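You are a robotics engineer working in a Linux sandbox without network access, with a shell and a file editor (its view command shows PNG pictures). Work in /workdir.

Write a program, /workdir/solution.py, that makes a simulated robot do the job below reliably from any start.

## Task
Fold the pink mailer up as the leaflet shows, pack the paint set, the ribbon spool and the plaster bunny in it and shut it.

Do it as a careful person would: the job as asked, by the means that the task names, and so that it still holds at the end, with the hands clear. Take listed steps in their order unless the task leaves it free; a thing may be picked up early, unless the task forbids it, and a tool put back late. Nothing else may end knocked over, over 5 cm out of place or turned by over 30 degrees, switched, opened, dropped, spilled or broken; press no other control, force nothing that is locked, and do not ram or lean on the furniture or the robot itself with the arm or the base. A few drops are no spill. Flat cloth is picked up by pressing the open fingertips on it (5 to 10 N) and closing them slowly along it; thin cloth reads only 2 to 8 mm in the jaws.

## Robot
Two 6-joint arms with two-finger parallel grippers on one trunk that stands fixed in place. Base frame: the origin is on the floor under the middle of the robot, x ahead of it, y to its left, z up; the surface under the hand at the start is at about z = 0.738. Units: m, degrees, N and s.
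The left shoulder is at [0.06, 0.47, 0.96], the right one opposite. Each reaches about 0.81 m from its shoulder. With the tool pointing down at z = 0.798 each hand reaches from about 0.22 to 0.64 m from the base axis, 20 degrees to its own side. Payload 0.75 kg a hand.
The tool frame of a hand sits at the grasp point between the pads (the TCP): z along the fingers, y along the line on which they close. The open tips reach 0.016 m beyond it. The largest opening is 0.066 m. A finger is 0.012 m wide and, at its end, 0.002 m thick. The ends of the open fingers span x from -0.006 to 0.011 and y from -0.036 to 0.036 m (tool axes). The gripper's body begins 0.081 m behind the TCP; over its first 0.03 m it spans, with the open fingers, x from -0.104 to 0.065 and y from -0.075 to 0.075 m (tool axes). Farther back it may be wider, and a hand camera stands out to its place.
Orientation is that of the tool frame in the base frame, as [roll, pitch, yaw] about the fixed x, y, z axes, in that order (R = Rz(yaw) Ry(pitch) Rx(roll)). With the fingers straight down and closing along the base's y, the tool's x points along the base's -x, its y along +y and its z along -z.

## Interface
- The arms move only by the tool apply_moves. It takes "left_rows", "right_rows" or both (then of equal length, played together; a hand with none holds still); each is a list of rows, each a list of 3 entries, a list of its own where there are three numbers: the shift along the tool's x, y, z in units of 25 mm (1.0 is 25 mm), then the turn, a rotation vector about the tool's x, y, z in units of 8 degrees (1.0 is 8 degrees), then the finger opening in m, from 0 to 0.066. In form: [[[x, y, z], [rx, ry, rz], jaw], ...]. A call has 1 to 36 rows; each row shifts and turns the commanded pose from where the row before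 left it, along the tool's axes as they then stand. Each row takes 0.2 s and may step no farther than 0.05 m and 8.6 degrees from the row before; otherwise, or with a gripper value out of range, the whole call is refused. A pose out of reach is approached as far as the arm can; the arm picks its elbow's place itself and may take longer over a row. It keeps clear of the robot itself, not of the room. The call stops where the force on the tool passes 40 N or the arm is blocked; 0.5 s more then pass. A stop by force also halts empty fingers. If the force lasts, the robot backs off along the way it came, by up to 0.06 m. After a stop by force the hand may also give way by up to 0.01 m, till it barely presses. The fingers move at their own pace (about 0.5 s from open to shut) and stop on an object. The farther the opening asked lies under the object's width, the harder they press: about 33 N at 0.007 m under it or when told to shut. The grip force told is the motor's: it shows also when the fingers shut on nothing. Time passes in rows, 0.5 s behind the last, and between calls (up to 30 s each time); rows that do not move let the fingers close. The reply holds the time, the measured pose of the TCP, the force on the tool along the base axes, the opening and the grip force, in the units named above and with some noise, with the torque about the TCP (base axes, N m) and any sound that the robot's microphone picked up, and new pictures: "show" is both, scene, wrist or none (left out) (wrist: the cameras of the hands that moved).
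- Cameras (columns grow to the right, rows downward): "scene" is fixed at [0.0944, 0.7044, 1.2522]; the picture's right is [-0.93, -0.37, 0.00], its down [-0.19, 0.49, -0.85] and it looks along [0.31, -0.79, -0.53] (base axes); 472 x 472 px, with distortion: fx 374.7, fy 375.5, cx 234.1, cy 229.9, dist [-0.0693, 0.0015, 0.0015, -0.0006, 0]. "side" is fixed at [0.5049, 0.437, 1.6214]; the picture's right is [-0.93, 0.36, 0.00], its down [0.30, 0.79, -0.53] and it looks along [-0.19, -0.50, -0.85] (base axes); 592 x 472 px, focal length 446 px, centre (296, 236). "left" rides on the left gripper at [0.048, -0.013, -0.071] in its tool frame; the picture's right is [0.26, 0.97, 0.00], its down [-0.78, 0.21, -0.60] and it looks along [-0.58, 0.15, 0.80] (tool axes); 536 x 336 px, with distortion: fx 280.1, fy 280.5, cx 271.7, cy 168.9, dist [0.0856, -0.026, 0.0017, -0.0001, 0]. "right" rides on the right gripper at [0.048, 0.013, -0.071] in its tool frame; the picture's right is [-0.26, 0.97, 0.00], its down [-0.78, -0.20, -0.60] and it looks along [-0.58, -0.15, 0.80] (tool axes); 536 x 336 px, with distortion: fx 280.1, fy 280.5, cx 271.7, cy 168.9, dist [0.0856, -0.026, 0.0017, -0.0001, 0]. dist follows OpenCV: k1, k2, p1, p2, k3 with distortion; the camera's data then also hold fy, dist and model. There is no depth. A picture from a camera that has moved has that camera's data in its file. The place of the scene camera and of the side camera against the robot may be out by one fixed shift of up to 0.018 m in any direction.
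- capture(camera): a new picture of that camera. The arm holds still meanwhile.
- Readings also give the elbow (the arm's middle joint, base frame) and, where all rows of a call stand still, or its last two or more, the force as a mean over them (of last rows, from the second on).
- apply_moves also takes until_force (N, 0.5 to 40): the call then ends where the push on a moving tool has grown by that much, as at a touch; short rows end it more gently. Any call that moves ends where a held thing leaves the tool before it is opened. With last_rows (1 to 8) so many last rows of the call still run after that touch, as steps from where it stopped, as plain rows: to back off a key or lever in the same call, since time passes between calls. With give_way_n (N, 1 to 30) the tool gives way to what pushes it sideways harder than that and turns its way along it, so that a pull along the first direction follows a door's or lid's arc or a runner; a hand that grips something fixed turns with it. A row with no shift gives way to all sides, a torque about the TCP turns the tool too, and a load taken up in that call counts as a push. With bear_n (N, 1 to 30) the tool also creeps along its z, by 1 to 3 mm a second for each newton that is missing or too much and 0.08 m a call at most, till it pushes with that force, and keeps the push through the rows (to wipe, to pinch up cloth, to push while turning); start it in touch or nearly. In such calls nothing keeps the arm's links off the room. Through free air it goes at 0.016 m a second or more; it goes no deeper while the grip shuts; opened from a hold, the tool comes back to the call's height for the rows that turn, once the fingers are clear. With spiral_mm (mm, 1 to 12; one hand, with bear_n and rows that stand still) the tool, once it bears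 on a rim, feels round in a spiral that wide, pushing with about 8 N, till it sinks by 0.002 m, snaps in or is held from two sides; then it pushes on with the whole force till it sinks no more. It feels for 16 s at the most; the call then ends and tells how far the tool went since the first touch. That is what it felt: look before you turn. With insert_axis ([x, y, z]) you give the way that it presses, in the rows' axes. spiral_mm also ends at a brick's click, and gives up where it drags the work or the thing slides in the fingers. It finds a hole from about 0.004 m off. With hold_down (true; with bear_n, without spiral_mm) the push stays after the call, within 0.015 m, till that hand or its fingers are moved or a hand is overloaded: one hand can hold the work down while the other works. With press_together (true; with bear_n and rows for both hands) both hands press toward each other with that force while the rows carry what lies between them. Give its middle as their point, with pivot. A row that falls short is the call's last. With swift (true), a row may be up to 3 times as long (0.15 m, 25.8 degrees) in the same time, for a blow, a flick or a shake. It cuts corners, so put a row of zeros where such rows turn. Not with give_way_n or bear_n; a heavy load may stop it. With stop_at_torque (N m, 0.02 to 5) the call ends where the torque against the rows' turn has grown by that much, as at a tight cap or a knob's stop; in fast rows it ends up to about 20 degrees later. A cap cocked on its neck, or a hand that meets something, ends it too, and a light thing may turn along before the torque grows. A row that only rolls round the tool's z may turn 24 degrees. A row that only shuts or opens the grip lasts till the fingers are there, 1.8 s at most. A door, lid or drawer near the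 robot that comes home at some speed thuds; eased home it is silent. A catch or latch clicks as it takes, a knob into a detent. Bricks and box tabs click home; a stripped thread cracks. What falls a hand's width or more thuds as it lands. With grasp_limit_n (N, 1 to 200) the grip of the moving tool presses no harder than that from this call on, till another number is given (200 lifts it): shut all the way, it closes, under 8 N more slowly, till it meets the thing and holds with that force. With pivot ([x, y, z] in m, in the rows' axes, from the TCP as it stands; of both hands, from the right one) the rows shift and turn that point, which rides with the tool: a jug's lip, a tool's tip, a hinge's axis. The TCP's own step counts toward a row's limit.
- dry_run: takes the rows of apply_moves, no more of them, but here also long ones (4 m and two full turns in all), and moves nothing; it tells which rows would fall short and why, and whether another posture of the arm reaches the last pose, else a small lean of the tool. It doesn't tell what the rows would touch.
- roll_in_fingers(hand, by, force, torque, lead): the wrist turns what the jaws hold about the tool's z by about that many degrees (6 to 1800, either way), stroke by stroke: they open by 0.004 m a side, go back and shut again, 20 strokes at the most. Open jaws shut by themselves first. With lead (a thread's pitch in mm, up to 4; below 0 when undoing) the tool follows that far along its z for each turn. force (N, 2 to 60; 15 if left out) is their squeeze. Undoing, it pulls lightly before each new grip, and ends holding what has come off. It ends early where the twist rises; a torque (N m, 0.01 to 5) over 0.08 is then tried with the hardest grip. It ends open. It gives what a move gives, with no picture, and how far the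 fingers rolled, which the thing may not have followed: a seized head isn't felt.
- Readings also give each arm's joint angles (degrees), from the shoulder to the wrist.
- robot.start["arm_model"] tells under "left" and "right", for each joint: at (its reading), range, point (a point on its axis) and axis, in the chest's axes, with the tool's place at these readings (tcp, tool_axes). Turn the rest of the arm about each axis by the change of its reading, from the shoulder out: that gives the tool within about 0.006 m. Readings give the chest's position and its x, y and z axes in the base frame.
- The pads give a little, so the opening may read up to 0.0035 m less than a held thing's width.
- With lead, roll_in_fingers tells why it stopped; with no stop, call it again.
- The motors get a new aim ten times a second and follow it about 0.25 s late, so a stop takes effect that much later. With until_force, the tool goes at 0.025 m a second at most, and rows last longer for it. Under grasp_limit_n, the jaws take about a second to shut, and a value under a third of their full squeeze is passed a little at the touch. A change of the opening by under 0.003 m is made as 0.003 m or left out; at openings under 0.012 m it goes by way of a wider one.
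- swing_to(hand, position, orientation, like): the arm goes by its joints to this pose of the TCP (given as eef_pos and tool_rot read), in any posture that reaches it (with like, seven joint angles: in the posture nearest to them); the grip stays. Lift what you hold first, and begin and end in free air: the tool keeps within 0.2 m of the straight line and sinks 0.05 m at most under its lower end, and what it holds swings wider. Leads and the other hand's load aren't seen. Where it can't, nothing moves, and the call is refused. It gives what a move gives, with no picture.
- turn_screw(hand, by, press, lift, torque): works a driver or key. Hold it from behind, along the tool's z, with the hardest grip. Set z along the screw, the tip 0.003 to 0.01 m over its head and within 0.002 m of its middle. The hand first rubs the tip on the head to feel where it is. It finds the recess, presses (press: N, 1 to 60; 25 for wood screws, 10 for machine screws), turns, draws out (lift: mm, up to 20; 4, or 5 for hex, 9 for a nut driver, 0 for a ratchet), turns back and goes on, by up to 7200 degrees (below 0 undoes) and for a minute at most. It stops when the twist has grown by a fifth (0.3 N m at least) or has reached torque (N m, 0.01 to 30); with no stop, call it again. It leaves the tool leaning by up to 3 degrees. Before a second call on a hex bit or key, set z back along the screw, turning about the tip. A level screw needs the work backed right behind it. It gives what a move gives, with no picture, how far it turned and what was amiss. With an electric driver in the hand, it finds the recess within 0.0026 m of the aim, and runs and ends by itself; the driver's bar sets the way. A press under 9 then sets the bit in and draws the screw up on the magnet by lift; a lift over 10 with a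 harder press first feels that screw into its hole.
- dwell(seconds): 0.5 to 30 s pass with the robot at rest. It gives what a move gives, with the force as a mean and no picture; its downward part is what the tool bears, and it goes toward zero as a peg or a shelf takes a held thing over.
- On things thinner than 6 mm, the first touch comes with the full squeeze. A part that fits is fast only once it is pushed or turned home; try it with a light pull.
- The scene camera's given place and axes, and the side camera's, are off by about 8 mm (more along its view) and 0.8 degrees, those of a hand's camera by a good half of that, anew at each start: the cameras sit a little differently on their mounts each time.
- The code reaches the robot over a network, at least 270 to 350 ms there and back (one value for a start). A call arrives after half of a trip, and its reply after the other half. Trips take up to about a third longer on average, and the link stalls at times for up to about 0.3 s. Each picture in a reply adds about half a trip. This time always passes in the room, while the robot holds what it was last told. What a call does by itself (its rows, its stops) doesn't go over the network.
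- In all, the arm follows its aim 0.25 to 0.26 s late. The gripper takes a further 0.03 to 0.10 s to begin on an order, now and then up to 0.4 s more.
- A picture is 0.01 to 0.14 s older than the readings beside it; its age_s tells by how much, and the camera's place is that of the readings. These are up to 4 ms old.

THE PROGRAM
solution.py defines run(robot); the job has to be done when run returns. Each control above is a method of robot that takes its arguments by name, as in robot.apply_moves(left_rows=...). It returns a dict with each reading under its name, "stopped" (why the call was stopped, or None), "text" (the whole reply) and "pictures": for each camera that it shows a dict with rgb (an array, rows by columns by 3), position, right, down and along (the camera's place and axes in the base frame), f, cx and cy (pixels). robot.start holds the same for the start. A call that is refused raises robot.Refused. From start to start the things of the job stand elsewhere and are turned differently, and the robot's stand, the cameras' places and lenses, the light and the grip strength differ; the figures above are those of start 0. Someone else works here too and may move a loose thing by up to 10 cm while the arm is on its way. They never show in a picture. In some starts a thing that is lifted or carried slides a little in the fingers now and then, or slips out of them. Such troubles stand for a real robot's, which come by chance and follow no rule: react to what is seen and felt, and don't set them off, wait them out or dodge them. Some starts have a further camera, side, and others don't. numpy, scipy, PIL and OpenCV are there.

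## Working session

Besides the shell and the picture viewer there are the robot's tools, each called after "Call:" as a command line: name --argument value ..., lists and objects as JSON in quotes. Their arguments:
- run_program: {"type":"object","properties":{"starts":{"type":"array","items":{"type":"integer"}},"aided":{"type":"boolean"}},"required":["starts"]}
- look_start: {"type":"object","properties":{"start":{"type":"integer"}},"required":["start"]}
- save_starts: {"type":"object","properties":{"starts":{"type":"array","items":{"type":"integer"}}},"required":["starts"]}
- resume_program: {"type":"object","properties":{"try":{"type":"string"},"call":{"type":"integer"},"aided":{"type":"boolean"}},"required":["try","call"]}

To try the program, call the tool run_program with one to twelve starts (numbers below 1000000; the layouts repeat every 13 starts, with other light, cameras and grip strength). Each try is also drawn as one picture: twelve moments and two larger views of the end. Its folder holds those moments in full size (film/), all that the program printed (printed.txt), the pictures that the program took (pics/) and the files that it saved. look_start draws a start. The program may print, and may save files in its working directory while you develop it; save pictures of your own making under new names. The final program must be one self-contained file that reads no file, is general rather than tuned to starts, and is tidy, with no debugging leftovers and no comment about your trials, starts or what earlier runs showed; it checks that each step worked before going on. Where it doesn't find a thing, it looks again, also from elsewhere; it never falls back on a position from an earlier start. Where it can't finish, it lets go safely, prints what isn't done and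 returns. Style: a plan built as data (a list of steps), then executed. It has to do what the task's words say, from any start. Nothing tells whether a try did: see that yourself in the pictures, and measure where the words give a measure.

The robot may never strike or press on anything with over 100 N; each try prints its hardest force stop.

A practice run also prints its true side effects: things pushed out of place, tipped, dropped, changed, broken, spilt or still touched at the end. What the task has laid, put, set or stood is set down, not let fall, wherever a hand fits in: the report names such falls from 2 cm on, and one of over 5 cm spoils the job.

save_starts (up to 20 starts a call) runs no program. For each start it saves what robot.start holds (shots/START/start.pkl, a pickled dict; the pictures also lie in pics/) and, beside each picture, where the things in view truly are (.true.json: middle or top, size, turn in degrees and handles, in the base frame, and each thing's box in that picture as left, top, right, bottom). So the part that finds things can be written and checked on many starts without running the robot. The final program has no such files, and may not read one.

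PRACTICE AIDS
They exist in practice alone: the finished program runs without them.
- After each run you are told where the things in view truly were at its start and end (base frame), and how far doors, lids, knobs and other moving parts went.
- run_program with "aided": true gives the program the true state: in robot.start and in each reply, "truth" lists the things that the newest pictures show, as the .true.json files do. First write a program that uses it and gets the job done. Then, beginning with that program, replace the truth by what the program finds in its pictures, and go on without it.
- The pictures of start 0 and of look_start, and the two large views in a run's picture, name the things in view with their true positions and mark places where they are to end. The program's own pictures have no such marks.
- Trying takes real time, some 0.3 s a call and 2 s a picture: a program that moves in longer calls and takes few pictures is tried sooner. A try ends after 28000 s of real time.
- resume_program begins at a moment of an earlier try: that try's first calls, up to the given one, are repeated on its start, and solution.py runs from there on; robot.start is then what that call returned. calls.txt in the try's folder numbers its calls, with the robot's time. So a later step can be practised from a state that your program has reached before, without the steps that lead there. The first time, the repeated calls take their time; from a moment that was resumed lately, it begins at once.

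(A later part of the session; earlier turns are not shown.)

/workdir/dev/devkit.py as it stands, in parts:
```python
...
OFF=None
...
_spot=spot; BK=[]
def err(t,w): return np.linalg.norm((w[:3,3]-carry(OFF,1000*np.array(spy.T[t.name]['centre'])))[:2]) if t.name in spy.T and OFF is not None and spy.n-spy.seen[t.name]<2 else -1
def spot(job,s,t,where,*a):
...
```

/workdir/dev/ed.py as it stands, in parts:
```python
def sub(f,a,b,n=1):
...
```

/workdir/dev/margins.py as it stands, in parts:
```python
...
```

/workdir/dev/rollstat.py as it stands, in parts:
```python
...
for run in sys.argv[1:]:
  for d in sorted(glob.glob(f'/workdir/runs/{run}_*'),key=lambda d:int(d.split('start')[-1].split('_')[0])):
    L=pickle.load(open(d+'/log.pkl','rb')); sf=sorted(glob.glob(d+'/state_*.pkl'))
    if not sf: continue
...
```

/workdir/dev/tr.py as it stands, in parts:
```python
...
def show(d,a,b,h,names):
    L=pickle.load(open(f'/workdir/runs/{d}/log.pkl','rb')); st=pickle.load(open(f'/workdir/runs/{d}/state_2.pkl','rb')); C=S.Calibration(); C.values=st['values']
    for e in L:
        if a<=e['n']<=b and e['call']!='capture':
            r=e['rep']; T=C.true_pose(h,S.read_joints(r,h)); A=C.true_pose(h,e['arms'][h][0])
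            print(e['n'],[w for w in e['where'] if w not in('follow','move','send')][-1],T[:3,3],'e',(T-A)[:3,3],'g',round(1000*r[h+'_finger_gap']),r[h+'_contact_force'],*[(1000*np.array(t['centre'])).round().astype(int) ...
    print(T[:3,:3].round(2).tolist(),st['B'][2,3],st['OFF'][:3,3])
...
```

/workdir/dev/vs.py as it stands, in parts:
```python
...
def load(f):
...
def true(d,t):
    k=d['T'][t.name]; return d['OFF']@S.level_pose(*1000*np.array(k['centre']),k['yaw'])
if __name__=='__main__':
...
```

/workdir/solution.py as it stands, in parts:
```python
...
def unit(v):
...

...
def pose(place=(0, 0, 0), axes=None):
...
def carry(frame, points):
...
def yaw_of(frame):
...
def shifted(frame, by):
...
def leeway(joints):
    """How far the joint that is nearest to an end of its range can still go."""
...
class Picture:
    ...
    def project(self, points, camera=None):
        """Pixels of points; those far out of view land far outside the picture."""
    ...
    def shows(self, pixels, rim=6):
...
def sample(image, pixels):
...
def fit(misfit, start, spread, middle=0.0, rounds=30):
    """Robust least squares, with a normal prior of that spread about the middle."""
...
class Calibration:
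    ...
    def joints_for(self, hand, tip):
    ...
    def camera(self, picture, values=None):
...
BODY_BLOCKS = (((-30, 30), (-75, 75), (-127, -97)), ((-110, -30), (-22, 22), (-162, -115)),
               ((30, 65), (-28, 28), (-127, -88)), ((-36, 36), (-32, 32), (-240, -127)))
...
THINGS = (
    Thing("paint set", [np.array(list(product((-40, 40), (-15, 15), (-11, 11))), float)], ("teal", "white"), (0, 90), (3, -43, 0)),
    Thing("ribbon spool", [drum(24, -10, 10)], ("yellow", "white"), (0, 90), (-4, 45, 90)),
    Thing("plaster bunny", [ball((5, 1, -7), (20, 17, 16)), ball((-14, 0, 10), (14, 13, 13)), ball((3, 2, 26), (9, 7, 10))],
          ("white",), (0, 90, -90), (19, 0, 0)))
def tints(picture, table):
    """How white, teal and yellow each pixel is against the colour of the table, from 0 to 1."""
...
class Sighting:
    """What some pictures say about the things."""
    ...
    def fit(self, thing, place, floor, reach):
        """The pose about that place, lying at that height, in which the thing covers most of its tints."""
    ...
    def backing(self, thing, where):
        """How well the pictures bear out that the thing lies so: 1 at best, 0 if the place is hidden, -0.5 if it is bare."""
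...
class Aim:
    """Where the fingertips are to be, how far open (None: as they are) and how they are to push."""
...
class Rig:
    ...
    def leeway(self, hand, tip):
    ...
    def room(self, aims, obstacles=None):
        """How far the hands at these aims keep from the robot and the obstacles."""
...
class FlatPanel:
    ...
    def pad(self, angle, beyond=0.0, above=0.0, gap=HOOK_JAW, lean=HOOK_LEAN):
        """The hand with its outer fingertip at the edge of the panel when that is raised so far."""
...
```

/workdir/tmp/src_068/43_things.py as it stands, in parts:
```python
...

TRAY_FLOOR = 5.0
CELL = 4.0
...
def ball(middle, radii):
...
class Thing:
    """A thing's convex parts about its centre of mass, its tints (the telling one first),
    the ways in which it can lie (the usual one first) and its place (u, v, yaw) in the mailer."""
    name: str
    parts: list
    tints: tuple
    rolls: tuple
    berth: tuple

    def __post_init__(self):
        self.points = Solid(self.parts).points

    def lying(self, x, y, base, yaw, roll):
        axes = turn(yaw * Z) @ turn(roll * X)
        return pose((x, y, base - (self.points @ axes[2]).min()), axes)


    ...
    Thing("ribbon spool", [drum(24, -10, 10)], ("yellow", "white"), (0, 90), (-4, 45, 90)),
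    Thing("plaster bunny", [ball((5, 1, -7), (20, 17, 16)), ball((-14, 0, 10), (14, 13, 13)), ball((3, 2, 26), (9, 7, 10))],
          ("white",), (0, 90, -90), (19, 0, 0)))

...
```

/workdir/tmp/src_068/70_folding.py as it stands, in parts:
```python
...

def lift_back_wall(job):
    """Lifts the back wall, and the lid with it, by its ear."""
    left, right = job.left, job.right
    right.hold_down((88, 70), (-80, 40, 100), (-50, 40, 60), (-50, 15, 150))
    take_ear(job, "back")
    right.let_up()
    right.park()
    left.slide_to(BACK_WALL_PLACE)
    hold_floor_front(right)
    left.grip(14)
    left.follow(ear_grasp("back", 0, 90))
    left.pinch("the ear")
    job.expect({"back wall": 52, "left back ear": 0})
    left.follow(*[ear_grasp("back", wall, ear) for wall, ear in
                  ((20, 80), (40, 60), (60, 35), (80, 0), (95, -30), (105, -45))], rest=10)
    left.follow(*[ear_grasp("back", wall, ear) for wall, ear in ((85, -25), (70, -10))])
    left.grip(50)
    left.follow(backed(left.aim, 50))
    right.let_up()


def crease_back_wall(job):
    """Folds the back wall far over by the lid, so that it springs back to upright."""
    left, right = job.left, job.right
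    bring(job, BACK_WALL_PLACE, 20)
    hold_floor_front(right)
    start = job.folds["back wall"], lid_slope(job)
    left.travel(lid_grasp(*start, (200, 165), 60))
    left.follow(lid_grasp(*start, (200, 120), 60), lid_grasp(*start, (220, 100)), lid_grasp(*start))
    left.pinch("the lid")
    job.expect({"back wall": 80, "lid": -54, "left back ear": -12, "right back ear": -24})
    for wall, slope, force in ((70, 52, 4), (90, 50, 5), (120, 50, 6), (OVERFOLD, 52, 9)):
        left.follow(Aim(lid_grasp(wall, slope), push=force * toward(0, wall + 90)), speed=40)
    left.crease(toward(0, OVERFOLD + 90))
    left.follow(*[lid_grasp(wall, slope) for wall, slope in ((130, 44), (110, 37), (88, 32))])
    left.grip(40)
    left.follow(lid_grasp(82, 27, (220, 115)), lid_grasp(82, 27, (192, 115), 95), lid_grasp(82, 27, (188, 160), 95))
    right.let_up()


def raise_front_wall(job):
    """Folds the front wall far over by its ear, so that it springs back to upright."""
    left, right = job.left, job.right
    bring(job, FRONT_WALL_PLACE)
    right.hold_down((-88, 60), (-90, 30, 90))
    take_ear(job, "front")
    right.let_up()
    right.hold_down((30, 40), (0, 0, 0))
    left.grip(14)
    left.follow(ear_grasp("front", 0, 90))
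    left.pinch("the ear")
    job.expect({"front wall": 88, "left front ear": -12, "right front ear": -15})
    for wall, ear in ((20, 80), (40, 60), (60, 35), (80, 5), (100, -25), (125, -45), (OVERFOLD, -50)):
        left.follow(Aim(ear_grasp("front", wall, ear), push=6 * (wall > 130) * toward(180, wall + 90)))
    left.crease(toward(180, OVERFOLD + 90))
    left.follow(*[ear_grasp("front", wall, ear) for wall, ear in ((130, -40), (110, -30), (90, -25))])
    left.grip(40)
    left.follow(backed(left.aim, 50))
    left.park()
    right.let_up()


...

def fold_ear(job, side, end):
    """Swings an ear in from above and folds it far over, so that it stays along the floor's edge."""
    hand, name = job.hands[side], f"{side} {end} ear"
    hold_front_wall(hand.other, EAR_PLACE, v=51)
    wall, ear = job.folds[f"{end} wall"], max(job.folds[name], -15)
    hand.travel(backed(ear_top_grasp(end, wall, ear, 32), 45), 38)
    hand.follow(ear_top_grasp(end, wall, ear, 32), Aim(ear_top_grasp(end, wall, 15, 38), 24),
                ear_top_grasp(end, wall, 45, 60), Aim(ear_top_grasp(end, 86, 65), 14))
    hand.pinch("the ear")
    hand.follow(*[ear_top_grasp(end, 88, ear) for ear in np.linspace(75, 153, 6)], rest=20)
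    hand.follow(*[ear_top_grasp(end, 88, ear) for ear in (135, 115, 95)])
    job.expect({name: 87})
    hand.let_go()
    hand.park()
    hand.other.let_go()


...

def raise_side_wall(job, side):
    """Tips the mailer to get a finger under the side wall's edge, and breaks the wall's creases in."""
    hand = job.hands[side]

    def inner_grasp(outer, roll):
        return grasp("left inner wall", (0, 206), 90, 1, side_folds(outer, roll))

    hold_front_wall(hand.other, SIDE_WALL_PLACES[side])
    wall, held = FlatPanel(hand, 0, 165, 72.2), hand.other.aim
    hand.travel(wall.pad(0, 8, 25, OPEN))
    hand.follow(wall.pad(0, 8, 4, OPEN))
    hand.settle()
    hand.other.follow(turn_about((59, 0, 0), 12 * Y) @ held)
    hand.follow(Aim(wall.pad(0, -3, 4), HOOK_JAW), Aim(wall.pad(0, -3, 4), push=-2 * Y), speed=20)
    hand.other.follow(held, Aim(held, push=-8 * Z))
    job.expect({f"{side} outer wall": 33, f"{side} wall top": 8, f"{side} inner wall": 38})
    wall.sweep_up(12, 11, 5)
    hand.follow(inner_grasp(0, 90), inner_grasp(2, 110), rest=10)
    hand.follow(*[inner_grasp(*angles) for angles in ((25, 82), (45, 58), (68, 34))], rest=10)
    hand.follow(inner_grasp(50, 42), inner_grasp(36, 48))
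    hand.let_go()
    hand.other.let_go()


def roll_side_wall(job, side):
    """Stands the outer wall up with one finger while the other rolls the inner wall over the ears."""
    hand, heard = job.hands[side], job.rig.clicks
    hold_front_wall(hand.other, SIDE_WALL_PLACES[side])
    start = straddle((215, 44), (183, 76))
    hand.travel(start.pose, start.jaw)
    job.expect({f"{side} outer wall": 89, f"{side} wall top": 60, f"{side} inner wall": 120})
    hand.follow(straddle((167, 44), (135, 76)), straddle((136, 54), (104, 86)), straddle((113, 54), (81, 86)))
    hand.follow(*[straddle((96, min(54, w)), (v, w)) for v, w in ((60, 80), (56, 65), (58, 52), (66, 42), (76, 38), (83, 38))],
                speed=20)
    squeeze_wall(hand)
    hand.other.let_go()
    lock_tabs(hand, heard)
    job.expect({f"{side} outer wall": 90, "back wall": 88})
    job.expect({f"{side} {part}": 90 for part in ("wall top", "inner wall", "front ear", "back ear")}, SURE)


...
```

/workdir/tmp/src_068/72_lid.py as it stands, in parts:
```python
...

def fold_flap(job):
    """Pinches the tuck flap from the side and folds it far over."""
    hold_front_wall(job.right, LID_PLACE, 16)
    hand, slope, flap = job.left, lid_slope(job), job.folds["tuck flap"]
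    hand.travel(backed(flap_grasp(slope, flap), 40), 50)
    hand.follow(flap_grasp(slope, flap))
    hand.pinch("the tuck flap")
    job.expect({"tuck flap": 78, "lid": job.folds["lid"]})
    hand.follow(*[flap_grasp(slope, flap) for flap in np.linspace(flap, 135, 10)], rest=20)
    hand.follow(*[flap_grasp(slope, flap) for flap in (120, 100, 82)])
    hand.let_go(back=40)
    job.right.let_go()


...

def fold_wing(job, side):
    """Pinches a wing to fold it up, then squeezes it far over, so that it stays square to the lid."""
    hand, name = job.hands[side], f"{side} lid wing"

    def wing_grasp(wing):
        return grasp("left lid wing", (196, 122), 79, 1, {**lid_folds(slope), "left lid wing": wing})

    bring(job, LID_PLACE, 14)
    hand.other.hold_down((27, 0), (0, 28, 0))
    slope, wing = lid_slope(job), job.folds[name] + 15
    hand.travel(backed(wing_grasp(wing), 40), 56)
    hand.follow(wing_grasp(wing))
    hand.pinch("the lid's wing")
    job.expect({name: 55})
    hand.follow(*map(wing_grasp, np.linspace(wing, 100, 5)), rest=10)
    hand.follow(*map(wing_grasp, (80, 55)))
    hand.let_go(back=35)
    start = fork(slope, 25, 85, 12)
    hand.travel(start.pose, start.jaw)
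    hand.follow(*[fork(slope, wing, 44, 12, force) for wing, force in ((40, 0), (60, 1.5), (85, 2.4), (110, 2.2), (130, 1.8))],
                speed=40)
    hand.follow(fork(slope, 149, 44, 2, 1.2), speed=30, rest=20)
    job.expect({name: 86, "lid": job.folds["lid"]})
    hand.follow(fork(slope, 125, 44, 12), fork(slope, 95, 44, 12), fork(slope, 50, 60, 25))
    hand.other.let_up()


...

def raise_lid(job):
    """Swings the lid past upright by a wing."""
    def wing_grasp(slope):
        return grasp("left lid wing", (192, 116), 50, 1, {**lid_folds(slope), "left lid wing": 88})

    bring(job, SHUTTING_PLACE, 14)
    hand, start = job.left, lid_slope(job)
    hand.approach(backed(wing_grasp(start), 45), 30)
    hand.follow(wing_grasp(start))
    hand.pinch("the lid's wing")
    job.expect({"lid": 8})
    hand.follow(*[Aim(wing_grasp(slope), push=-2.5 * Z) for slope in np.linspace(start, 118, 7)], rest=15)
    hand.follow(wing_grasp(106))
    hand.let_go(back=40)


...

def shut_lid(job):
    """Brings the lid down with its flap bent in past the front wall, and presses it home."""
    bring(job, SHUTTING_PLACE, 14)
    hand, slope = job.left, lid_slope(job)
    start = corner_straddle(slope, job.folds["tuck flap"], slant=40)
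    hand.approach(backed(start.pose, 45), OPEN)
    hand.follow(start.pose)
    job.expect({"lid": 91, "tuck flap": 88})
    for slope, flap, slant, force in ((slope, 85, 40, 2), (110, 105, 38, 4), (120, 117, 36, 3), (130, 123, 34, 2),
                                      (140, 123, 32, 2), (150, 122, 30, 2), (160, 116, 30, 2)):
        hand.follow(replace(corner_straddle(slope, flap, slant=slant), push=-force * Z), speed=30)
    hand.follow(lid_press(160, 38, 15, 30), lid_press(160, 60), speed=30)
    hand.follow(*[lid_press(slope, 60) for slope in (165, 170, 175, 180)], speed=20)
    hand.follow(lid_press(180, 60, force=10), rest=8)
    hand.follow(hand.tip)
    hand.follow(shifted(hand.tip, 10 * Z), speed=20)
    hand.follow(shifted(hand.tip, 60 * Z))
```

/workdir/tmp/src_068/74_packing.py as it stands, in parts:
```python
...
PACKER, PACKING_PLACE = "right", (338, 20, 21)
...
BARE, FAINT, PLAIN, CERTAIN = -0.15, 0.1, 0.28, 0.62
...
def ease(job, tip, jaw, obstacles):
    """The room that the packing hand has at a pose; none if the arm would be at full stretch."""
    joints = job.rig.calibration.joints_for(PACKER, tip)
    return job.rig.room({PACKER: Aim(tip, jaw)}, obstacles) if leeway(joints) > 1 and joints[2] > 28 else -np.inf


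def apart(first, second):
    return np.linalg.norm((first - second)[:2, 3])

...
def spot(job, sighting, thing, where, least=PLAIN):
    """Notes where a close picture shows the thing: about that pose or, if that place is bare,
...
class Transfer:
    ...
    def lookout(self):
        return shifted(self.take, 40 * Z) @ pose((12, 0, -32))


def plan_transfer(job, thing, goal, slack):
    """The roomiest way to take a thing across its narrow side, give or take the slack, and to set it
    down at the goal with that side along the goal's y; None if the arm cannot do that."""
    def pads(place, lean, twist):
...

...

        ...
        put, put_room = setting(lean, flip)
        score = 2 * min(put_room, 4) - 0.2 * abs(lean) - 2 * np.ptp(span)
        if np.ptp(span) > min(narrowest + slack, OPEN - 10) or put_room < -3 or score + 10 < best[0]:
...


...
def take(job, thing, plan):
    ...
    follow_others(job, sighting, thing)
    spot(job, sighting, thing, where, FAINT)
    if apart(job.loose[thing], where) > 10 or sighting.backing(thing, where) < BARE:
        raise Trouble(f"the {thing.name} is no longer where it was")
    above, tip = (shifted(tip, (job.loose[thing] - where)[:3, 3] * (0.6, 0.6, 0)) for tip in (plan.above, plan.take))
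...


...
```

```bash
cd /workdir && cat > dev/forces.py <<'E'
"""forces.py runs..: largest force readings per step and hand"""
import sys,glob,pickle,numpy as np,collections
R=collections.defaultdict(dict)
for run in sys.argv[1:]:
  for d in sorted(glob.glob(f'/workdir/runs/{run}_*')):
    for e in pickle.load(open(d+'/log.pkl','rb')):
        w=e['where']; step=next((x for x in('lock_tabs','lift_back_wall','crease_back_wall','raise_front_wall','fold_ear','raise_side_wall','roll_side_wall','fold_flap','fold_wing','raise_lid','shut_lid','take','put') if x in w),'other')
        for h in('left','right'):
            if h+'_contact_force' in e['rep']:
                k=d.split('/')[-1].replace('_start','/'); R[step,h[0]][k]=max(R[step,h[0]].get(k,0),np.linalg.norm(e['rep'][h+'_contact_force']))
for k,v in R.items():
    s=sorted(v.items(),key=lambda x:-x[1])
    if s[0][1]>20: print(*k,'median %.0f'%np.median(list(v.values())),*[f'{a}:{b:.0f}' for a,b in s[:6]])
E
python3 dev/forces.py 065 067 069; python3 - <<'E'
import pickle,numpy as np
for d,a,b in (('069_start24',196,222),):
  for e in pickle.load(open(f'/workdir/runs/{d}/log.pkl','rb')):
    if a<=e['n']<=b and e['call']!='capture': r=e['rep']; print(e['n'],e['where'][-5:-2],'R',r['right_contact_force'],np.round(1000*np.array(r['right_eef_pos'])),'L',r['left_contact_force'])
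E
```

```text
other r median 24 067/19:35 065/10:28 069/15:28 065/8:28 069/24:27 065/5:26
lift_back_wall l median 13 067/10:21 069/22:20 069/23:19 065/10:19 067/25:18 067/19:15
lift_back_wall r median 27 069/16:31 067/16:31 069/24:31 067/21:30 065/10:30 065/7:29
crease_back_wall r median 28 065/11:33 065/4:32 069/22:31 069/20:31 065/3:31 069/15:31
raise_front_wall l median 23 067/11:26 065/0:25 069/20:25 067/13:25 069/17:25 065/7:25
raise_front_wall r median 27 069/16:32 069/17:31 067/18:30 069/14:29 065/3:29 067/21:29
fold_ear r median 22 065/0:24 065/7:24 065/2:24 065/11:24 069/17:24 069/19:24
roll_side_wall l median 17 065/7:20 067/15:20 069/20:20 069/21:19 065/0:18 067/19:18
lock_tabs l median 33 065/11:35 067/21:35 065/4:35 065/8:35 069/26:34 069/31:34
lock_tabs r median 32 067/16:36 065/11:35 069/31:35 065/5:35 065/1:34 069/23:34
fold_wing l median 25 067/21:29 069/26:27 069/17:27 067/14:27 065/3:26 065/1:26
fold_wing r median 24 067/21:31 067/16:30 069/16:28 065/1:27 067/15:25 069/21:25
take r median 12 067/19:34 069/19:22 069/26:22 065/7:20 069/20:19 069/31:18
put r median 20 067/11:23 067/21:22 065/3:22 069/14:22 069/16:22 069/15:22
196 ['hold_down', 'follow', 'follow'] R [3.6, 5.5, 2.0] [419.   1. 754.] L [0.8, -1.8, 3.8]
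197 ['raise_front_wall', 'hold_down', 'settle'] R [-11.9, -17.5, 3.3] [418.   3. 755.] L [0.3, -2.0, 4.7]
198 ['raise_front_wall', 'hold_down', 'settle'] R [-1.1, -1.7, -0.3] [417.   5. 755.] L [0.5, -1.7, 3.7]
199 ['raise_front_wall', 'hold_down', 'settle'] R [8.2, 12.0, -4.7] [418.   4. 757.] L [-0.1, -2.1, 3.8]
200 ['hold_down', 'follow', 'follow'] R [1.8, 4.8, 19.8] [419.   6. 753.] L [1.8, -1.6, 1.4]
204 ['grip', 'follow', 'follow'] R [4.4, 6.5, 19.8] [419.   6. 753.] L [-1.1, 0.6, 3.1]
205 ['raise_front_wall', 'follow', 'follow'] R [4.4, 8.0, 20.0] [419.   6. 753.] L [0.9, -2.3, 3.6]
206 ['grip', 'follow', 'follow'] R [3.9, 7.2, 19.4] [419.   6. 753.] L [2.9, -3.5, 1.0]
207 ['raise_front_wall', 'follow', 'follow'] R [3.8, 6.8, 19.6] [419.   6. 753.] L [0.0, -0.6, -8.6]
208 ['raise_front_wall', 'follow', 'follow'] R [4.1, 7.4, 20.0] [419.   6. 753.] L [-5.2, 2.9, 0.7]
209 ['raise_front_wall', 'follow', 'follow'] R [4.1, 7.3, 19.6] [419.   6. 753.] L [-4.0, 2.1, 0.4]
210 ['raise_front_wall', 'follow', 'follow'] R [4.0, 7.9, 19.7] [419.   6. 753.] L [0.5, -1.7, -0.3]
211 ['raise_front_wall', 'follow', 'follow'] R [4.7, 7.7, 19.4] [419.   6. 753.] L [6.2, -3.7, -10.9]
212 ['raise_front_wall', 'follow', 'follow'] R [3.4, 7.1, 20.3] [419.   6. 753.] L [-8.4, 5.8, 0.2]
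213 ['raise_front_wall', 'follow', 'follow'] R [-4.1, -8.0, 20.1] [419.   5. 753.] L [-14.8, 7.0, 11.0]
214 ['crease', 'follow', 'follow'] R [-0.9, -4.6, 19.7] [419.   5. 753.] L [-14.3, 7.1, 10.3]
215 ['crease', 'follow', 'follow'] R [-0.9, -4.5, 19.8] [419.   5. 753.] L [-14.6, 7.2, 9.2]
216 ['crease', 'follow', 'follow'] R [0.1, -4.9, 20.1] [419.   5. 753.] L [-13.4, 6.5, 9.7]
217 ['crease', 'follow', 'follow'] R [-0.8, -4.8, 20.8] [419.   5. 753.] L [-12.7, 4.5, 9.3]
218 ['raise_front_wall', 'follow', 'follow'] R [5.9, 10.0, 21.9] [418.   5. 753.] L [7.0, -5.7, -4.0]
219 ['grip', 'follow', 'follow'] R [1.7, 0.8, 3.0] [418.   4. 753.] L [-3.5, 3.4, 0.5]
220 ['perform', 'recover', 'loosen'] R [3.0, 3.6, 2.2] [418.   5. 753.] L [-1.1, 1.1, -5.8]
221 ['perform', 'recover', 'loosen'] R [-4.4, -7.4, -1.9] [420.   7. 760.] L [-1.1, 0.9, -5.7]
222 ['perform', 'recover', 'draw_back'] R [-5.4, -7.0, -1.7] [420.   7. 760.] L [5.5, -3.6, -5.6]
```

```bash
cd /workdir && ls runs/069_start24/ | tr '\n' ' '; grep -n -E '^2(2[0-9]|3[0-5]) ' runs/069_start24/calls.txt | cut -c1-40 | tr '\n' ' '; ls runs/069_start24/pics | grep png | awk -F_ '$1>228 && $1<248' | tr '\n' ' '
```

```text
calls.txt film film.png log.pkl pics printed.txt solution.py spot_48.pkl spot_50.pkl spot_52.pkl state_1.pkl state_2.pkl state_3.pkl state_4.pkl state_5.pkl 220:220 456.3 s apply_moves 221:221 457.9 s apply_moves 222:222 459.8 s apply_moves 223:223 461.9 s apply_moves 224:224 470.1 s apply_moves 225:225 471.2 s swing_to 226:226 475.9 s apply_moves 227:227 477.0 s swing_to 228:228 477.4 s capture 229:229 478.0 s capture 230:230 478.5 s capture 231:231 484.7 s apply_moves 232:232 485.1 s capture 233:233 485.6 s capture 234:234 486.2 s capture 235:235 488.3 s apply_moves 229_left.png 230_right.png 
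```

```bash
cd /workdir && grep -h 'force on the tool' runs/*/printed.txt | grep '!' | cut -c1-120 | sed 's/[0-9]\+/N/g' | sort | uniq -c; grep -h -B1 -A1 'force on the tool' runs/065_start10/printed.txt | cut -c1-200; python3 dev/margins.py 5 5 2>&1 | tail -8 | cut -c1-220; ls runs/069_start24/pics | grep png | awk -F_ '$1>222 && $1<300' | tr '\n' ' '; python3 tmp/mont.py tmp/v.png 3 0.8 runs/069_start24/pics/22[89]_*.png runs/069_start24/pics/230_*.png
```

```text
      7    ! N stopped in row N (left hand): the force on the tool passed its limit at N N (the readings are from after the s
      5    ! N stopped in row N (left hand): the force on the tool passed its limit at N N (the readings are from after the st
      3    ! N stopped in row N (right hand): the force on the tool passed its limit at N N (the readings are from after the 
 2@54 find the things ok q99 (317,-14,-28)  f:t 72e3 f:t 72e3 f:sp44e1 f:bu44e0 f:bu3e319 f:bu12e338 | 
   ! 107 stopped in row 1 (right hand): the force on the tool passed its limit at 40 N (the readings are from after the stop)
   TROUBLE 107 lift_back_wall>grip>follow>follow>move>send stopped in row 1 (right hand): the force on the tool passed  @321,104,24 LBE81 RBE1 RFE1 RLW1
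Trying to lift the back wall: stopped in row 1 (right hand): the force on the tool passed its limit at 40 N (the readings are from after the stop); the commanded pose is now the measured one.
   locate 120 moved 11 q [99] 
raise_front_wall left.follow(Aim(ear_grasp("front", wall, ear), p  r:J2 2(5) 3(0) 3(1) 3(3) 13
raise_front_wall self.rig.move({self.name: [Aim(start, push=push)  l:J2 3(5) 3(11) 4(7) 4(8) 13
raise_front_wall left.follow(ear_grasp("front", 0, 90))  l:platform 9(10) 16(12) 19(1) 21(11) 5
raise_front_wall self.approach(shifted(tip, 18 * Z))  r:q3 35(3) 36(1) 36(4) 36(6) 13
228_scene.png 229_left.png 230_right.png 257_scene.png 258_left.png 259_right.png 261_scene.png 262_left.png 263_right.png 267_scene.png 268_left.png 269_right.png 291_scene.png 292_left.png 293_right.png 295_scene.png 296_left.png 297_right.png 
```

View /workdir/tmp/v.png

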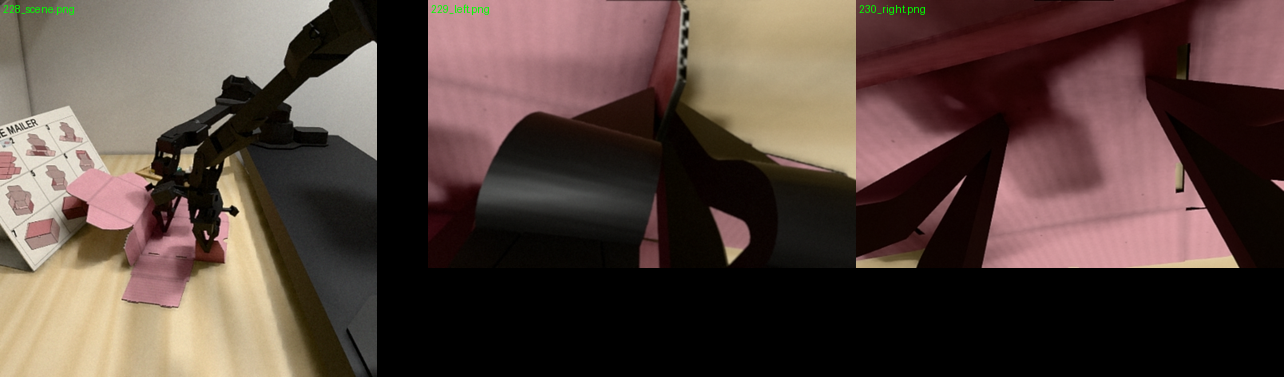

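```bash
cd /workdir && python3 - <<'E'
import pickle,numpy as np
for d,a,b in (('069_start24',217,221),('065_start10',102,110)):
  for e in pickle.load(open(f'/workdir/runs/{d}/log.pkl','rb')):
    if a<=e['n']<=b:
        r=e['rep']; m=[t for t in r.get('truth',[]) if t['name']=='pink mailer']; print(e['n'],e['call'][:5],r.get('t'),'R',r.get('right_contact_force'),r.get('right_eef_pos'),r.get('left_finger_gap'),[(t['centre'],t['yaw'],t['tilt']) for t in m])
E
python3 tmp/mont.py tmp/v.png 3 0.8 runs/069_start24/pics/25[789]_*.png
```

```text
217 apply 450.4 R [-0.8, -4.8, 20.8] [0.4191, 0.005, 0.7529] 0.0021 [([0.406, 0.042, 0.734], -100.0, 0)]
218 apply 453.3 R [5.9, 10.0, 21.9] [0.4185, 0.0049, 0.7532] 0.0017 [([0.405, 0.042, 0.735], -99.0, 0)]
219 apply 454.4 R [1.7, 0.8, 3.0] [0.4184, 0.0045, 0.7533] 0.0399 [([0.405, 0.042, 0.734], -99.0, 0)]
220 apply 456.3 R [3.0, 3.6, 2.2] [0.4184, 0.0046, 0.7533] 0.054 [([0.405, 0.042, 0.734], -99.0, 0)]
221 apply 457.9 R [-4.4, -7.4, -1.9] [0.4201, 0.0069, 0.7605] 0.054 [([0.405, 0.042, 0.734], -99.0, 0)]
102 apply 203.8 R [-3.9, -4.8, 21.3] [0.2988, 0.0314, 0.755] 0.0018 [([0.321, 0.104, 0.738], -66.0, 1)]
103 captu None R None None None [([0.321, 0.104, 0.738], -66.0, 1)]
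104 captu None R None None None [([0.321, 0.104, 0.738], -66.0, 1)]
105 captu None R None None None [([0.321, 0.104, 0.738], -66.0, 1)]
106 captu None R None None None [([0.321, 0.104, 0.738], -66.0, 1)]
107 apply 207.7 R [0.6, -0.3, 2.2] [0.2987, 0.0314, 0.7547] 0.0139 [([0.321, 0.104, 0.736], -66.0, 0)]
108 apply 209.6 R [0.8, -0.5, 1.9] [0.2987, 0.0314, 0.7547] 0.0278 [([0.321, 0.104, 0.736], -66.0, 0)]
109 apply 211.2 R [0.9, 1.0, -5.9] [0.2993, 0.0327, 0.7565] 0.0278 [([0.323, 0.097, 0.736], -67.0, 0)]
110 apply 213.3 R [0.9, 2.2, -5.3] [0.2993, 0.0327, 0.7565] 0.0278 [([0.326, 0.092, 0.736], -68.0, 0)]
```

View /workdir/tmp/v.png

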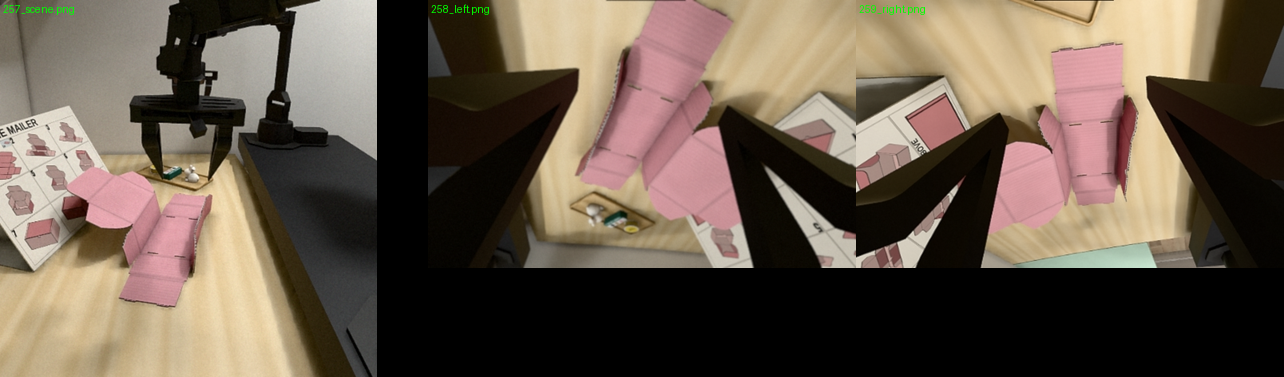

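```bash
cd /workdir && F=$(ls runs/069_start19/spot_7*.pkl | tail -10); python3 dev/vs.py tmp/v.png $(echo $F | cut -d' ' -f1,2,3,4,7,8,9,10); python3 - $F <<'E'
import sys,pickle,numpy as np; sys.path[:0]=['/workdir','/workdir/dev']
import solution as S; from vs import *
for f in sys.argv[1:]:
    d,p=load(f); t=S.THINGS[2]; w=true(d,t); s=S.Sighting([p],d['frame'][2,3]); e=s.fit(t,d['target'][:2,3],d['frame'][2,3]+5,14)
    print(f[-7:-4],d['f'],'true',w[:3,3],round(S.yaw_of(w)),d['T'][t.name]['tilt'],'est',e[:3,3],round(S.yaw_of(e)),'up',round(e[2,2]),'cam',p.camera[:3,3]-w[:3,3])
for e in pickle.load(open('runs/069_start19/log.pkl','rb')):
    if e['n']>775 and e['call']!='capture':
        r=e['rep']; print(e['n'],e['where'][-3],r['right_eef_pos'],r['right_finger_gap'],r['right_contact_force'],[(t['centre'],t['yaw'],t['tilt']) for t in r.get('truth',[]) if t['name']=='plaster bunny'])
E
```

```text
726 examine true [ 690.8 -165.8  772.2] -36 0 est [ 687.1 -169.4  765.7] -28 up 1 cam [-113.  -108.1  101. ]
728 take true [ 675.9 -139.8  772.2] -39 0 est [ 674.3 -142.4  765.7] -30 up 1 cam [-94.  -46.   85.9]
738 examine true [ 675.9 -139.8  772.2] -39 0 est [ 674.1 -140.4  765.7] -45 up 1 cam [ -75.1 -143.7  105.5]
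740 take true [ 675.9 -139.8  772.2] -39 0 est [ 698.8 -135.5  758.7] -63 up 0 cam [-109.6  -14.7   84.4]
750 examine true [ 675.9 -139.8  772.2] -39 0 est [ 672.6 -141.7  765.7] -32 up 1 cam [-124.7  -57.    99.1]
752 take true [ 675.9 -139.8  772.2] -39 0 est [ 697.5 -137.6  758.7] -68 up 0 cam [-110.3  -12.    86.4]
762 examine true [ 675.9 -139.8  772.2] -39 0 est [ 670.6 -138.7  765.7] -39 up 1 cam [-133.3   50.2  100.2]
764 take true [ 675.9 -139.8  772.2] -39 0 est [ 680.8 -136.6  760.7] 111 up 0 cam [-109.1  -27.1   80.9]
774 examine true [ 675.9 -139.8  772.2] -39 0 est [ 671.2 -140.9  765.7] -32 up 1 cam [-155.3   -4.   101.7]
776 take true [ 675.9 -139.8  772.2] -39 0 est [ 672.2 -141.1  765.7] -32 up 1 cam [-110.8  -13.    85.8]
777 take [0.6659, -0.1411, 0.8158] 0.0641 [-18.2, -9.7, 1.3] [([0.673, -0.138, 0.772], -39.0, 0)]
778 lower [0.6689, -0.1408, 0.8125] 0.0641 [-9.4, -6.1, 3.0] [([0.673, -0.138, 0.772], -39.0, 0)]
779 lower [0.6672, -0.143, 0.7999] 0.0641 [0.1, 0.1, 2.1] [([0.673, -0.138, 0.772], -39.0, 0)]
780 lower [0.6702, -0.1417, 0.7961] 0.0641 [3.9, 2.4, 1.1] [([0.673, -0.138, 0.772], -39.0, 0)]
781 lower [0.6676, -0.1432, 0.7881] 0.0641 [1.5, 0.9, 2.5] [([0.673, -0.138, 0.772], -39.0, 0)]
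782 lower [0.6678, -0.1435, 0.7815] 0.0641 [-15.3, -9.4, 4.5] [([0.673, -0.138, 0.772], -39.0, 0)]
783 lower [0.667, -0.1402, 0.7742] 0.0641 [-15.6, -10.0, 3.7] [([0.673, -0.138, 0.772], -39.0, 0)]
784 lower [0.6687, -0.1402, 0.7684] 0.0641 [-7.6, -4.2, 4.0] [([0.673, -0.138, 0.772], -39.0, 0)]
785 lower [0.6663, -0.1429, 0.7612] 0.0641 [3.8, 3.1, 0.6] [([0.673, -0.138, 0.772], -39.0, 0)]
786 take [0.6678, -0.147, 0.7607] 0.0 [-1.7, -1.0, 2.2] [([0.697, -0.132, 0.772], -16.0, 0)]
```

View /workdir/tmp/v.png

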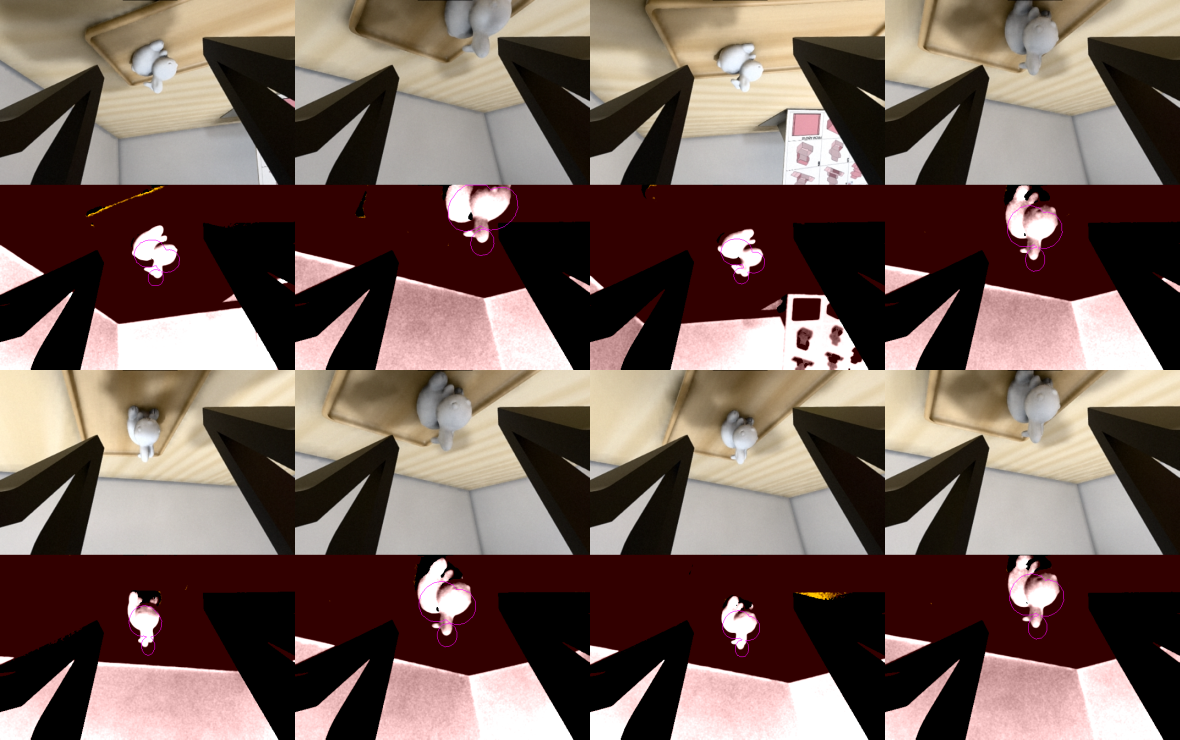

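```bash
cd /workdir && cat > dev/carve.py <<'E'
import sys,glob,pickle,numpy as np,cv2; sys.path[:0]=['/workdir','/workdir/dev']
import solution as S; from vs import *
t=S.THINGS[2]; V=[]
for f in sorted(glob.glob('/workdir/runs/06[79]_*/spot_*.pkl')):
    d,p=load(f)
    if t.name not in d['T'] or t.name in d['packed']: continue
    w=true(d,t); px=p.project(w[:3,3])
    if not p.shows(px,45) or d['T'][t.name]['tilt']>2: continue
    s=S.Sighting([p],d['frame'][2,3]); b=s.backing(t,S.shifted(w,-6*S.Z))
    if b>.45: V.append((p,w,s.tints[0]['white'],s.shown[0]))
print(len(V),np.sort([round(np.degrees(np.arcsin(S.unit((p.camera-w)[:3,3])[2]))) for p,w,_,_ in V]))
G=np.stack(np.meshgrid(np.arange(-36,36.),np.arange(-24,24.),np.arange(-32,34.),indexing='ij'),-1)
off=np.zeros((len(V),2))
for it in range(3):
    A=np.array([np.maximum(S.sample(np.minimum(1,2*wh),p.project(S.carry(w,G))+o),1-S.sample(sh,p.project(S.carry(w,G))+o)) for (p,w,wh,sh),o in zip(V,off)]); M=A.mean(0)
    P=G[M>.9]
    for i,(p,w,wh,sh) in enumerate(V):
        m=np.zeros(wh.shape,np.float32); q=p.project(S.carry(w,P)).round().astype(int); q=q[p.shows(q,1)]; m[q[:,1],q[:,0]]=1; m=cv2.morphologyEx(m,cv2.MORPH_CLOSE,np.ones((3,3)))
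        r=cv2.matchTemplate(np.pad(cv2.GaussianBlur(np.minimum(1,2*wh),(0,0),2),8).astype(np.float32),m,cv2.TM_CCORR); off[i]=np.array(cv2.minMaxLoc(r)[3])-8
pickle.dump((G,M),open('/workdir/tmp/hull.pkl','wb'))
H=M>.9
print('width (y) by x,z'); print('    ',*['%3d'%x for x in range(-30,31,4)])
for z in range(30,-31,-4): print('%4d'%z,*['%3d'%H[x+36,:,z+32].sum() for x in range(-30,31,4)])
print('y mid',G[H][:,1].mean())
E
python3 dev/carve.py
```

```text
103 [32 33 33 33 34 36 46 49 49 50 50 50 51 51 51 51 52 55 57 57 57 57 58 58 61 62 62 62 62 62 63 63 63 63 64 65 65 66 66 67 67 67 67 68 69 69 69 69 70 70 70 70 71 71 72 72 72 73 73 73 73 74 74 78 78 78 78 78 79 79 79 79 79
 79 79 80 80 80 80 80 80 80 80 80 80 80 80 80 80 80 80 80 80 80 80 81 81 81 81 81 82 83 84]
width (y) by x,z
     -30 -26 -22 -18 -14 -10  -6  -2   2   6  10  14  18  22  26  30
  30   0   0   0   0   0   0   1   4   0   0   0   0   0   0   0   0
  26   0   0   0   0   0   1   4  10   8   0   0   0   0   0   0   0
  22   0   0   0   0   9   5   9  13  15   9   0   0   0   0   0   0
  18   0   0   0   6  14  13  10  15  17  15   6   0   0   0   0   0
  14   0   0   2  15  18  19  14  15  18  17  14   0   0   0   0   0
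  10   0   0  11  19  22  22  20  17  18  19  16   7   0   0   0   0
   6   0   0  16  22  24  24  23  19  20  21  18  13   0   0   0   0
   2   0   3  17  23  26  26  25  23  22  23  21  17   0   0   0   0
  -2   0   3  16  24  27  26  26  25  23  25  24  19  14   0   0   0
  -6   0   0  12  23  27  28  28  27  27  26  26  22  17   8   0   0
 -10   0   0   6  23  27  29  29  29  30  29  28  26  21  13   0   0
 -14   0   0   0  21  29  30  28  30  32  31  29  27  23  16   7   0
 -18   0   0   0  14  30  31  29  30  32  32  31  29  25  18   8   0
 -22   0   0   0   5  30  31  31  30  32  32  31  29  24  17   7   0
 -26   0   0   0   0  31  31  31  29  31  32  30  28  23  16   7   0
 -30   0   0   0   0  28  31  30  27  30  28  28  28  22  14   6   0
y mid 0.23915023938283808
```

```bash
cd /workdir && python3 - <<'E'
import sys; sys.path.insert(0,'dev')
from ed import *
f='src/43_things.py'
sub(f,'''[ball((5, 1, -7), (20, 17, 16)), ball((-14, 0, 10), (14, 13, 13)), ball((3, 2, 26), (9, 7, 10))],
          ("white",), (0, 90, -90), (19, 0, 0)))''','''[ball((2, 0, -7), (20, 17, 16)), ball((-17, 0, 10), (14, 13, 13)), ball((0, 1, 26), (9, 7, 10)),
                            ball((-13, 0, -19), (11, 13, 4))], ("white",), (0, 90, -90), (18, 0, 0)))''')
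sub(f,"A thing's convex parts about its centre of mass,","A thing's convex parts about the place to grip it by,")
sub('dev/vs.py',"k['yaw'])","k['yaw'])@S.pose((3*('bunny' in t.name),0,0))")
sub('dev/devkit.py',"(w[:3,3]-carry(OFF","(carry(w,(-3*('bunny' in t.name),0,0))-carry(OFF")
f='src/74_packing.py'
sub(f,"return shifted(self.take, 40 * Z) @ pose((12, 0, -32))","return self.take @ pose((12, 0, -72))")
sub(f,'''    spot(job, sighting, thing, where, FAINT)
    if apart(job.loose[thing], where) > 10 or sighting.backing(thing, where) < BARE:
''','''    backing = sighting.backing(thing, where)
    spot(job, sighting, thing, where, max(FAINT, backing + 0.08))
    if backing < BARE or apart(job.loose[thing], where) > 10:
''')
sub(f,'''    """The room that the packing hand has at a pose; none if the arm would be at full stretch."""
    joints = job.rig.calibration.joints_for(PACKER, tip)
    return job.rig.room({PACKER: Aim(tip, jaw)}, obstacles) if leeway(joints) > 1 and joints[2] > 28 else -np.inf
''','''    """The room that the packing hand has at a pose; none if the arm would be at full stretch."""
    joints = job.rig.calibration.joints_for(PACKER, tip)
    if leeway(joints) < 1 or joints[2] < 28:
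        return -np.inf
    body = carry(tip, [corner for block in BODY_BLOCKS for corner in product(*block)])
    return min(job.rig.room({PACKER: Aim(tip, jaw)}, obstacles), body[:, 2].min() - job.table - TRAY_RIM)
''')
sub(f,"- 0.2 * abs(lean) - 2 * np.ptp(span)","- 0.2 * abs(lean) + 0.08 * lean - 2 * np.ptp(span)")
sub('src/43_things.py',"TRAY_FLOOR = 5.0","TRAY_FLOOR, TRAY_RIM = 5.0, 15.0")
E
./mk; python3 - <<'E'
import sys,pickle,glob,numpy as np; sys.path[:0]=['/workdir','/workdir/dev']
import solution as S; from vs import *
for f in sorted(glob.glob('runs/069_start19/spot_7*.pkl'))[-10:]:
    d,p=load(f); t=S.THINGS[2]; w=true(d,t); s=S.Sighting([p],d['frame'][2,3]); e=s.fit(t,d['target'][:2,3],d['frame'][2,3]+5,14)
    print(f[-7:-4],d['f'],(e-w)[:2,3],round(S.yaw_of(e)-S.yaw_of(w)),'up',round(e[2,2]),round(s.backing(t,e),2),round(s.backing(t,S.shifted(w,-6*S.Z)),2))
E
python3 dev/sp.py 'runs/069_*/spot_*.pkl' | cut -c1-150;  Q=1 python3 dev/fake.py 6 17 19 2>&1 | cut -c1-170
```

```text
726 examine [-2.2 -2.3] 16 up 1 0.71 0.6
728 take [-1.1 -1.6] 12 up 1 0.54 0.45
738 examine [-0.4  0.1] 19 up 1 0.63 0.59
740 take [-1.6 -1.1] 10 up 1 0.46 0.35
750 examine [-1.1 -1.2] 11 up 1 0.68 0.57
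752 take [-1.8 -0.7] 13 up 1 0.44 0.33
762 examine [-0.8  0.8] 23 up 1 0.55 0.44
764 take [-1.7 -1.3] 11 up 1 0.56 0.44
774 examine [-1.9 -0.3] 12 up 1 0.65 0.53
776 take [-2.1 -0.7] 10 up 1 0.46 0.35
t set 125 11 backing [0.72, 0.73, 0.75] err [1. 5.] old 0.64 likely 8 tell 0.3
t set 185 23 backing [0.72, 0.73, 0.75] err [2. 4.] old 0.7 likely 23 tell 0.25
spool 125 11 backing [0.65, 0.7, 0.75] err [2. 5.] old 0.64 likely 11 tell 0.7
spool 185 24 backing [0.54, 0.65, 0.72] err [2. 4.] old 0.47 likely 24 tell 0.76
bunny 125 17 backing [0.16, 0.33, 0.55] err [ 3. 10.] old 0 likely 17 tell 1.0
bunny 185 26 backing [0.52, 0.63, 0.73] err [3. 8.] old 0.28 likely 26 tell 1.0
14/spot_52 f 238 bunny True b0.75 e3 false0.35 old0.62
14/spot_642 e 188 bunny False b0.42 e13 false0.53 old0.39
14/spot_682 e 221 bunny False b0.00 e0 false0.48 old0.00
14/spot_724 e 187 bunny True b0.75 e4 false0.51 old0.65
15/spot_648 t 167 bunny False b0.33 e22 false0.00 old0.30
16/spot_691 t 217 bunny False b0.60 e17 false0.00 old0.52
16/spot_731 t 150 bunny True b0.17 e5 false0.00 old0.14
17/spot_730 t 149 bunny True b0.65 e10 false0.00 old0.60
20/spot_647 t 160 bunny False b0.49 e14 false0.00 old0.26
21/spot_763 t 145 bunny True b0.16 e8 false0.00 old0.04
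22/spot_630 e 196 bunny False b0.74 e10 false0.00 old0.69
23/spot_744 t 136 bunny True b0.46 e10 false0.00 old0.38
26/spot_641 t 150 bunny False b0.45 e21 false0.00 old0.00
31/spot_639 t 166 bunny False b0.41 e22 false0.00 old0.00
PLAN paint set lean 24.0 [ 28.  66.  37.  15.  56. 147.] [  63.   41.   89.  -27.   35. -114.] [359. -18.]
PLAN ribbon spool lean 16.0 [ 35.  67.  35.  10.  65. 149.] [ 59.  54.  61.  16.  56. 123.] [317.  63.]
PLAN plaster bunny lean 34.0 [27. 65. 43. -6. 39. 14.] [ 40.  37. 102.   1.   7.   2.] [ 473. -117.]
PLAN plaster bunny lean 0.0 [40. 51. 65.  1. 64. 62.] [59. 60. 45.  1. 75. 40.] [355.  26.]
layout 6 calls 132 real 6s
```

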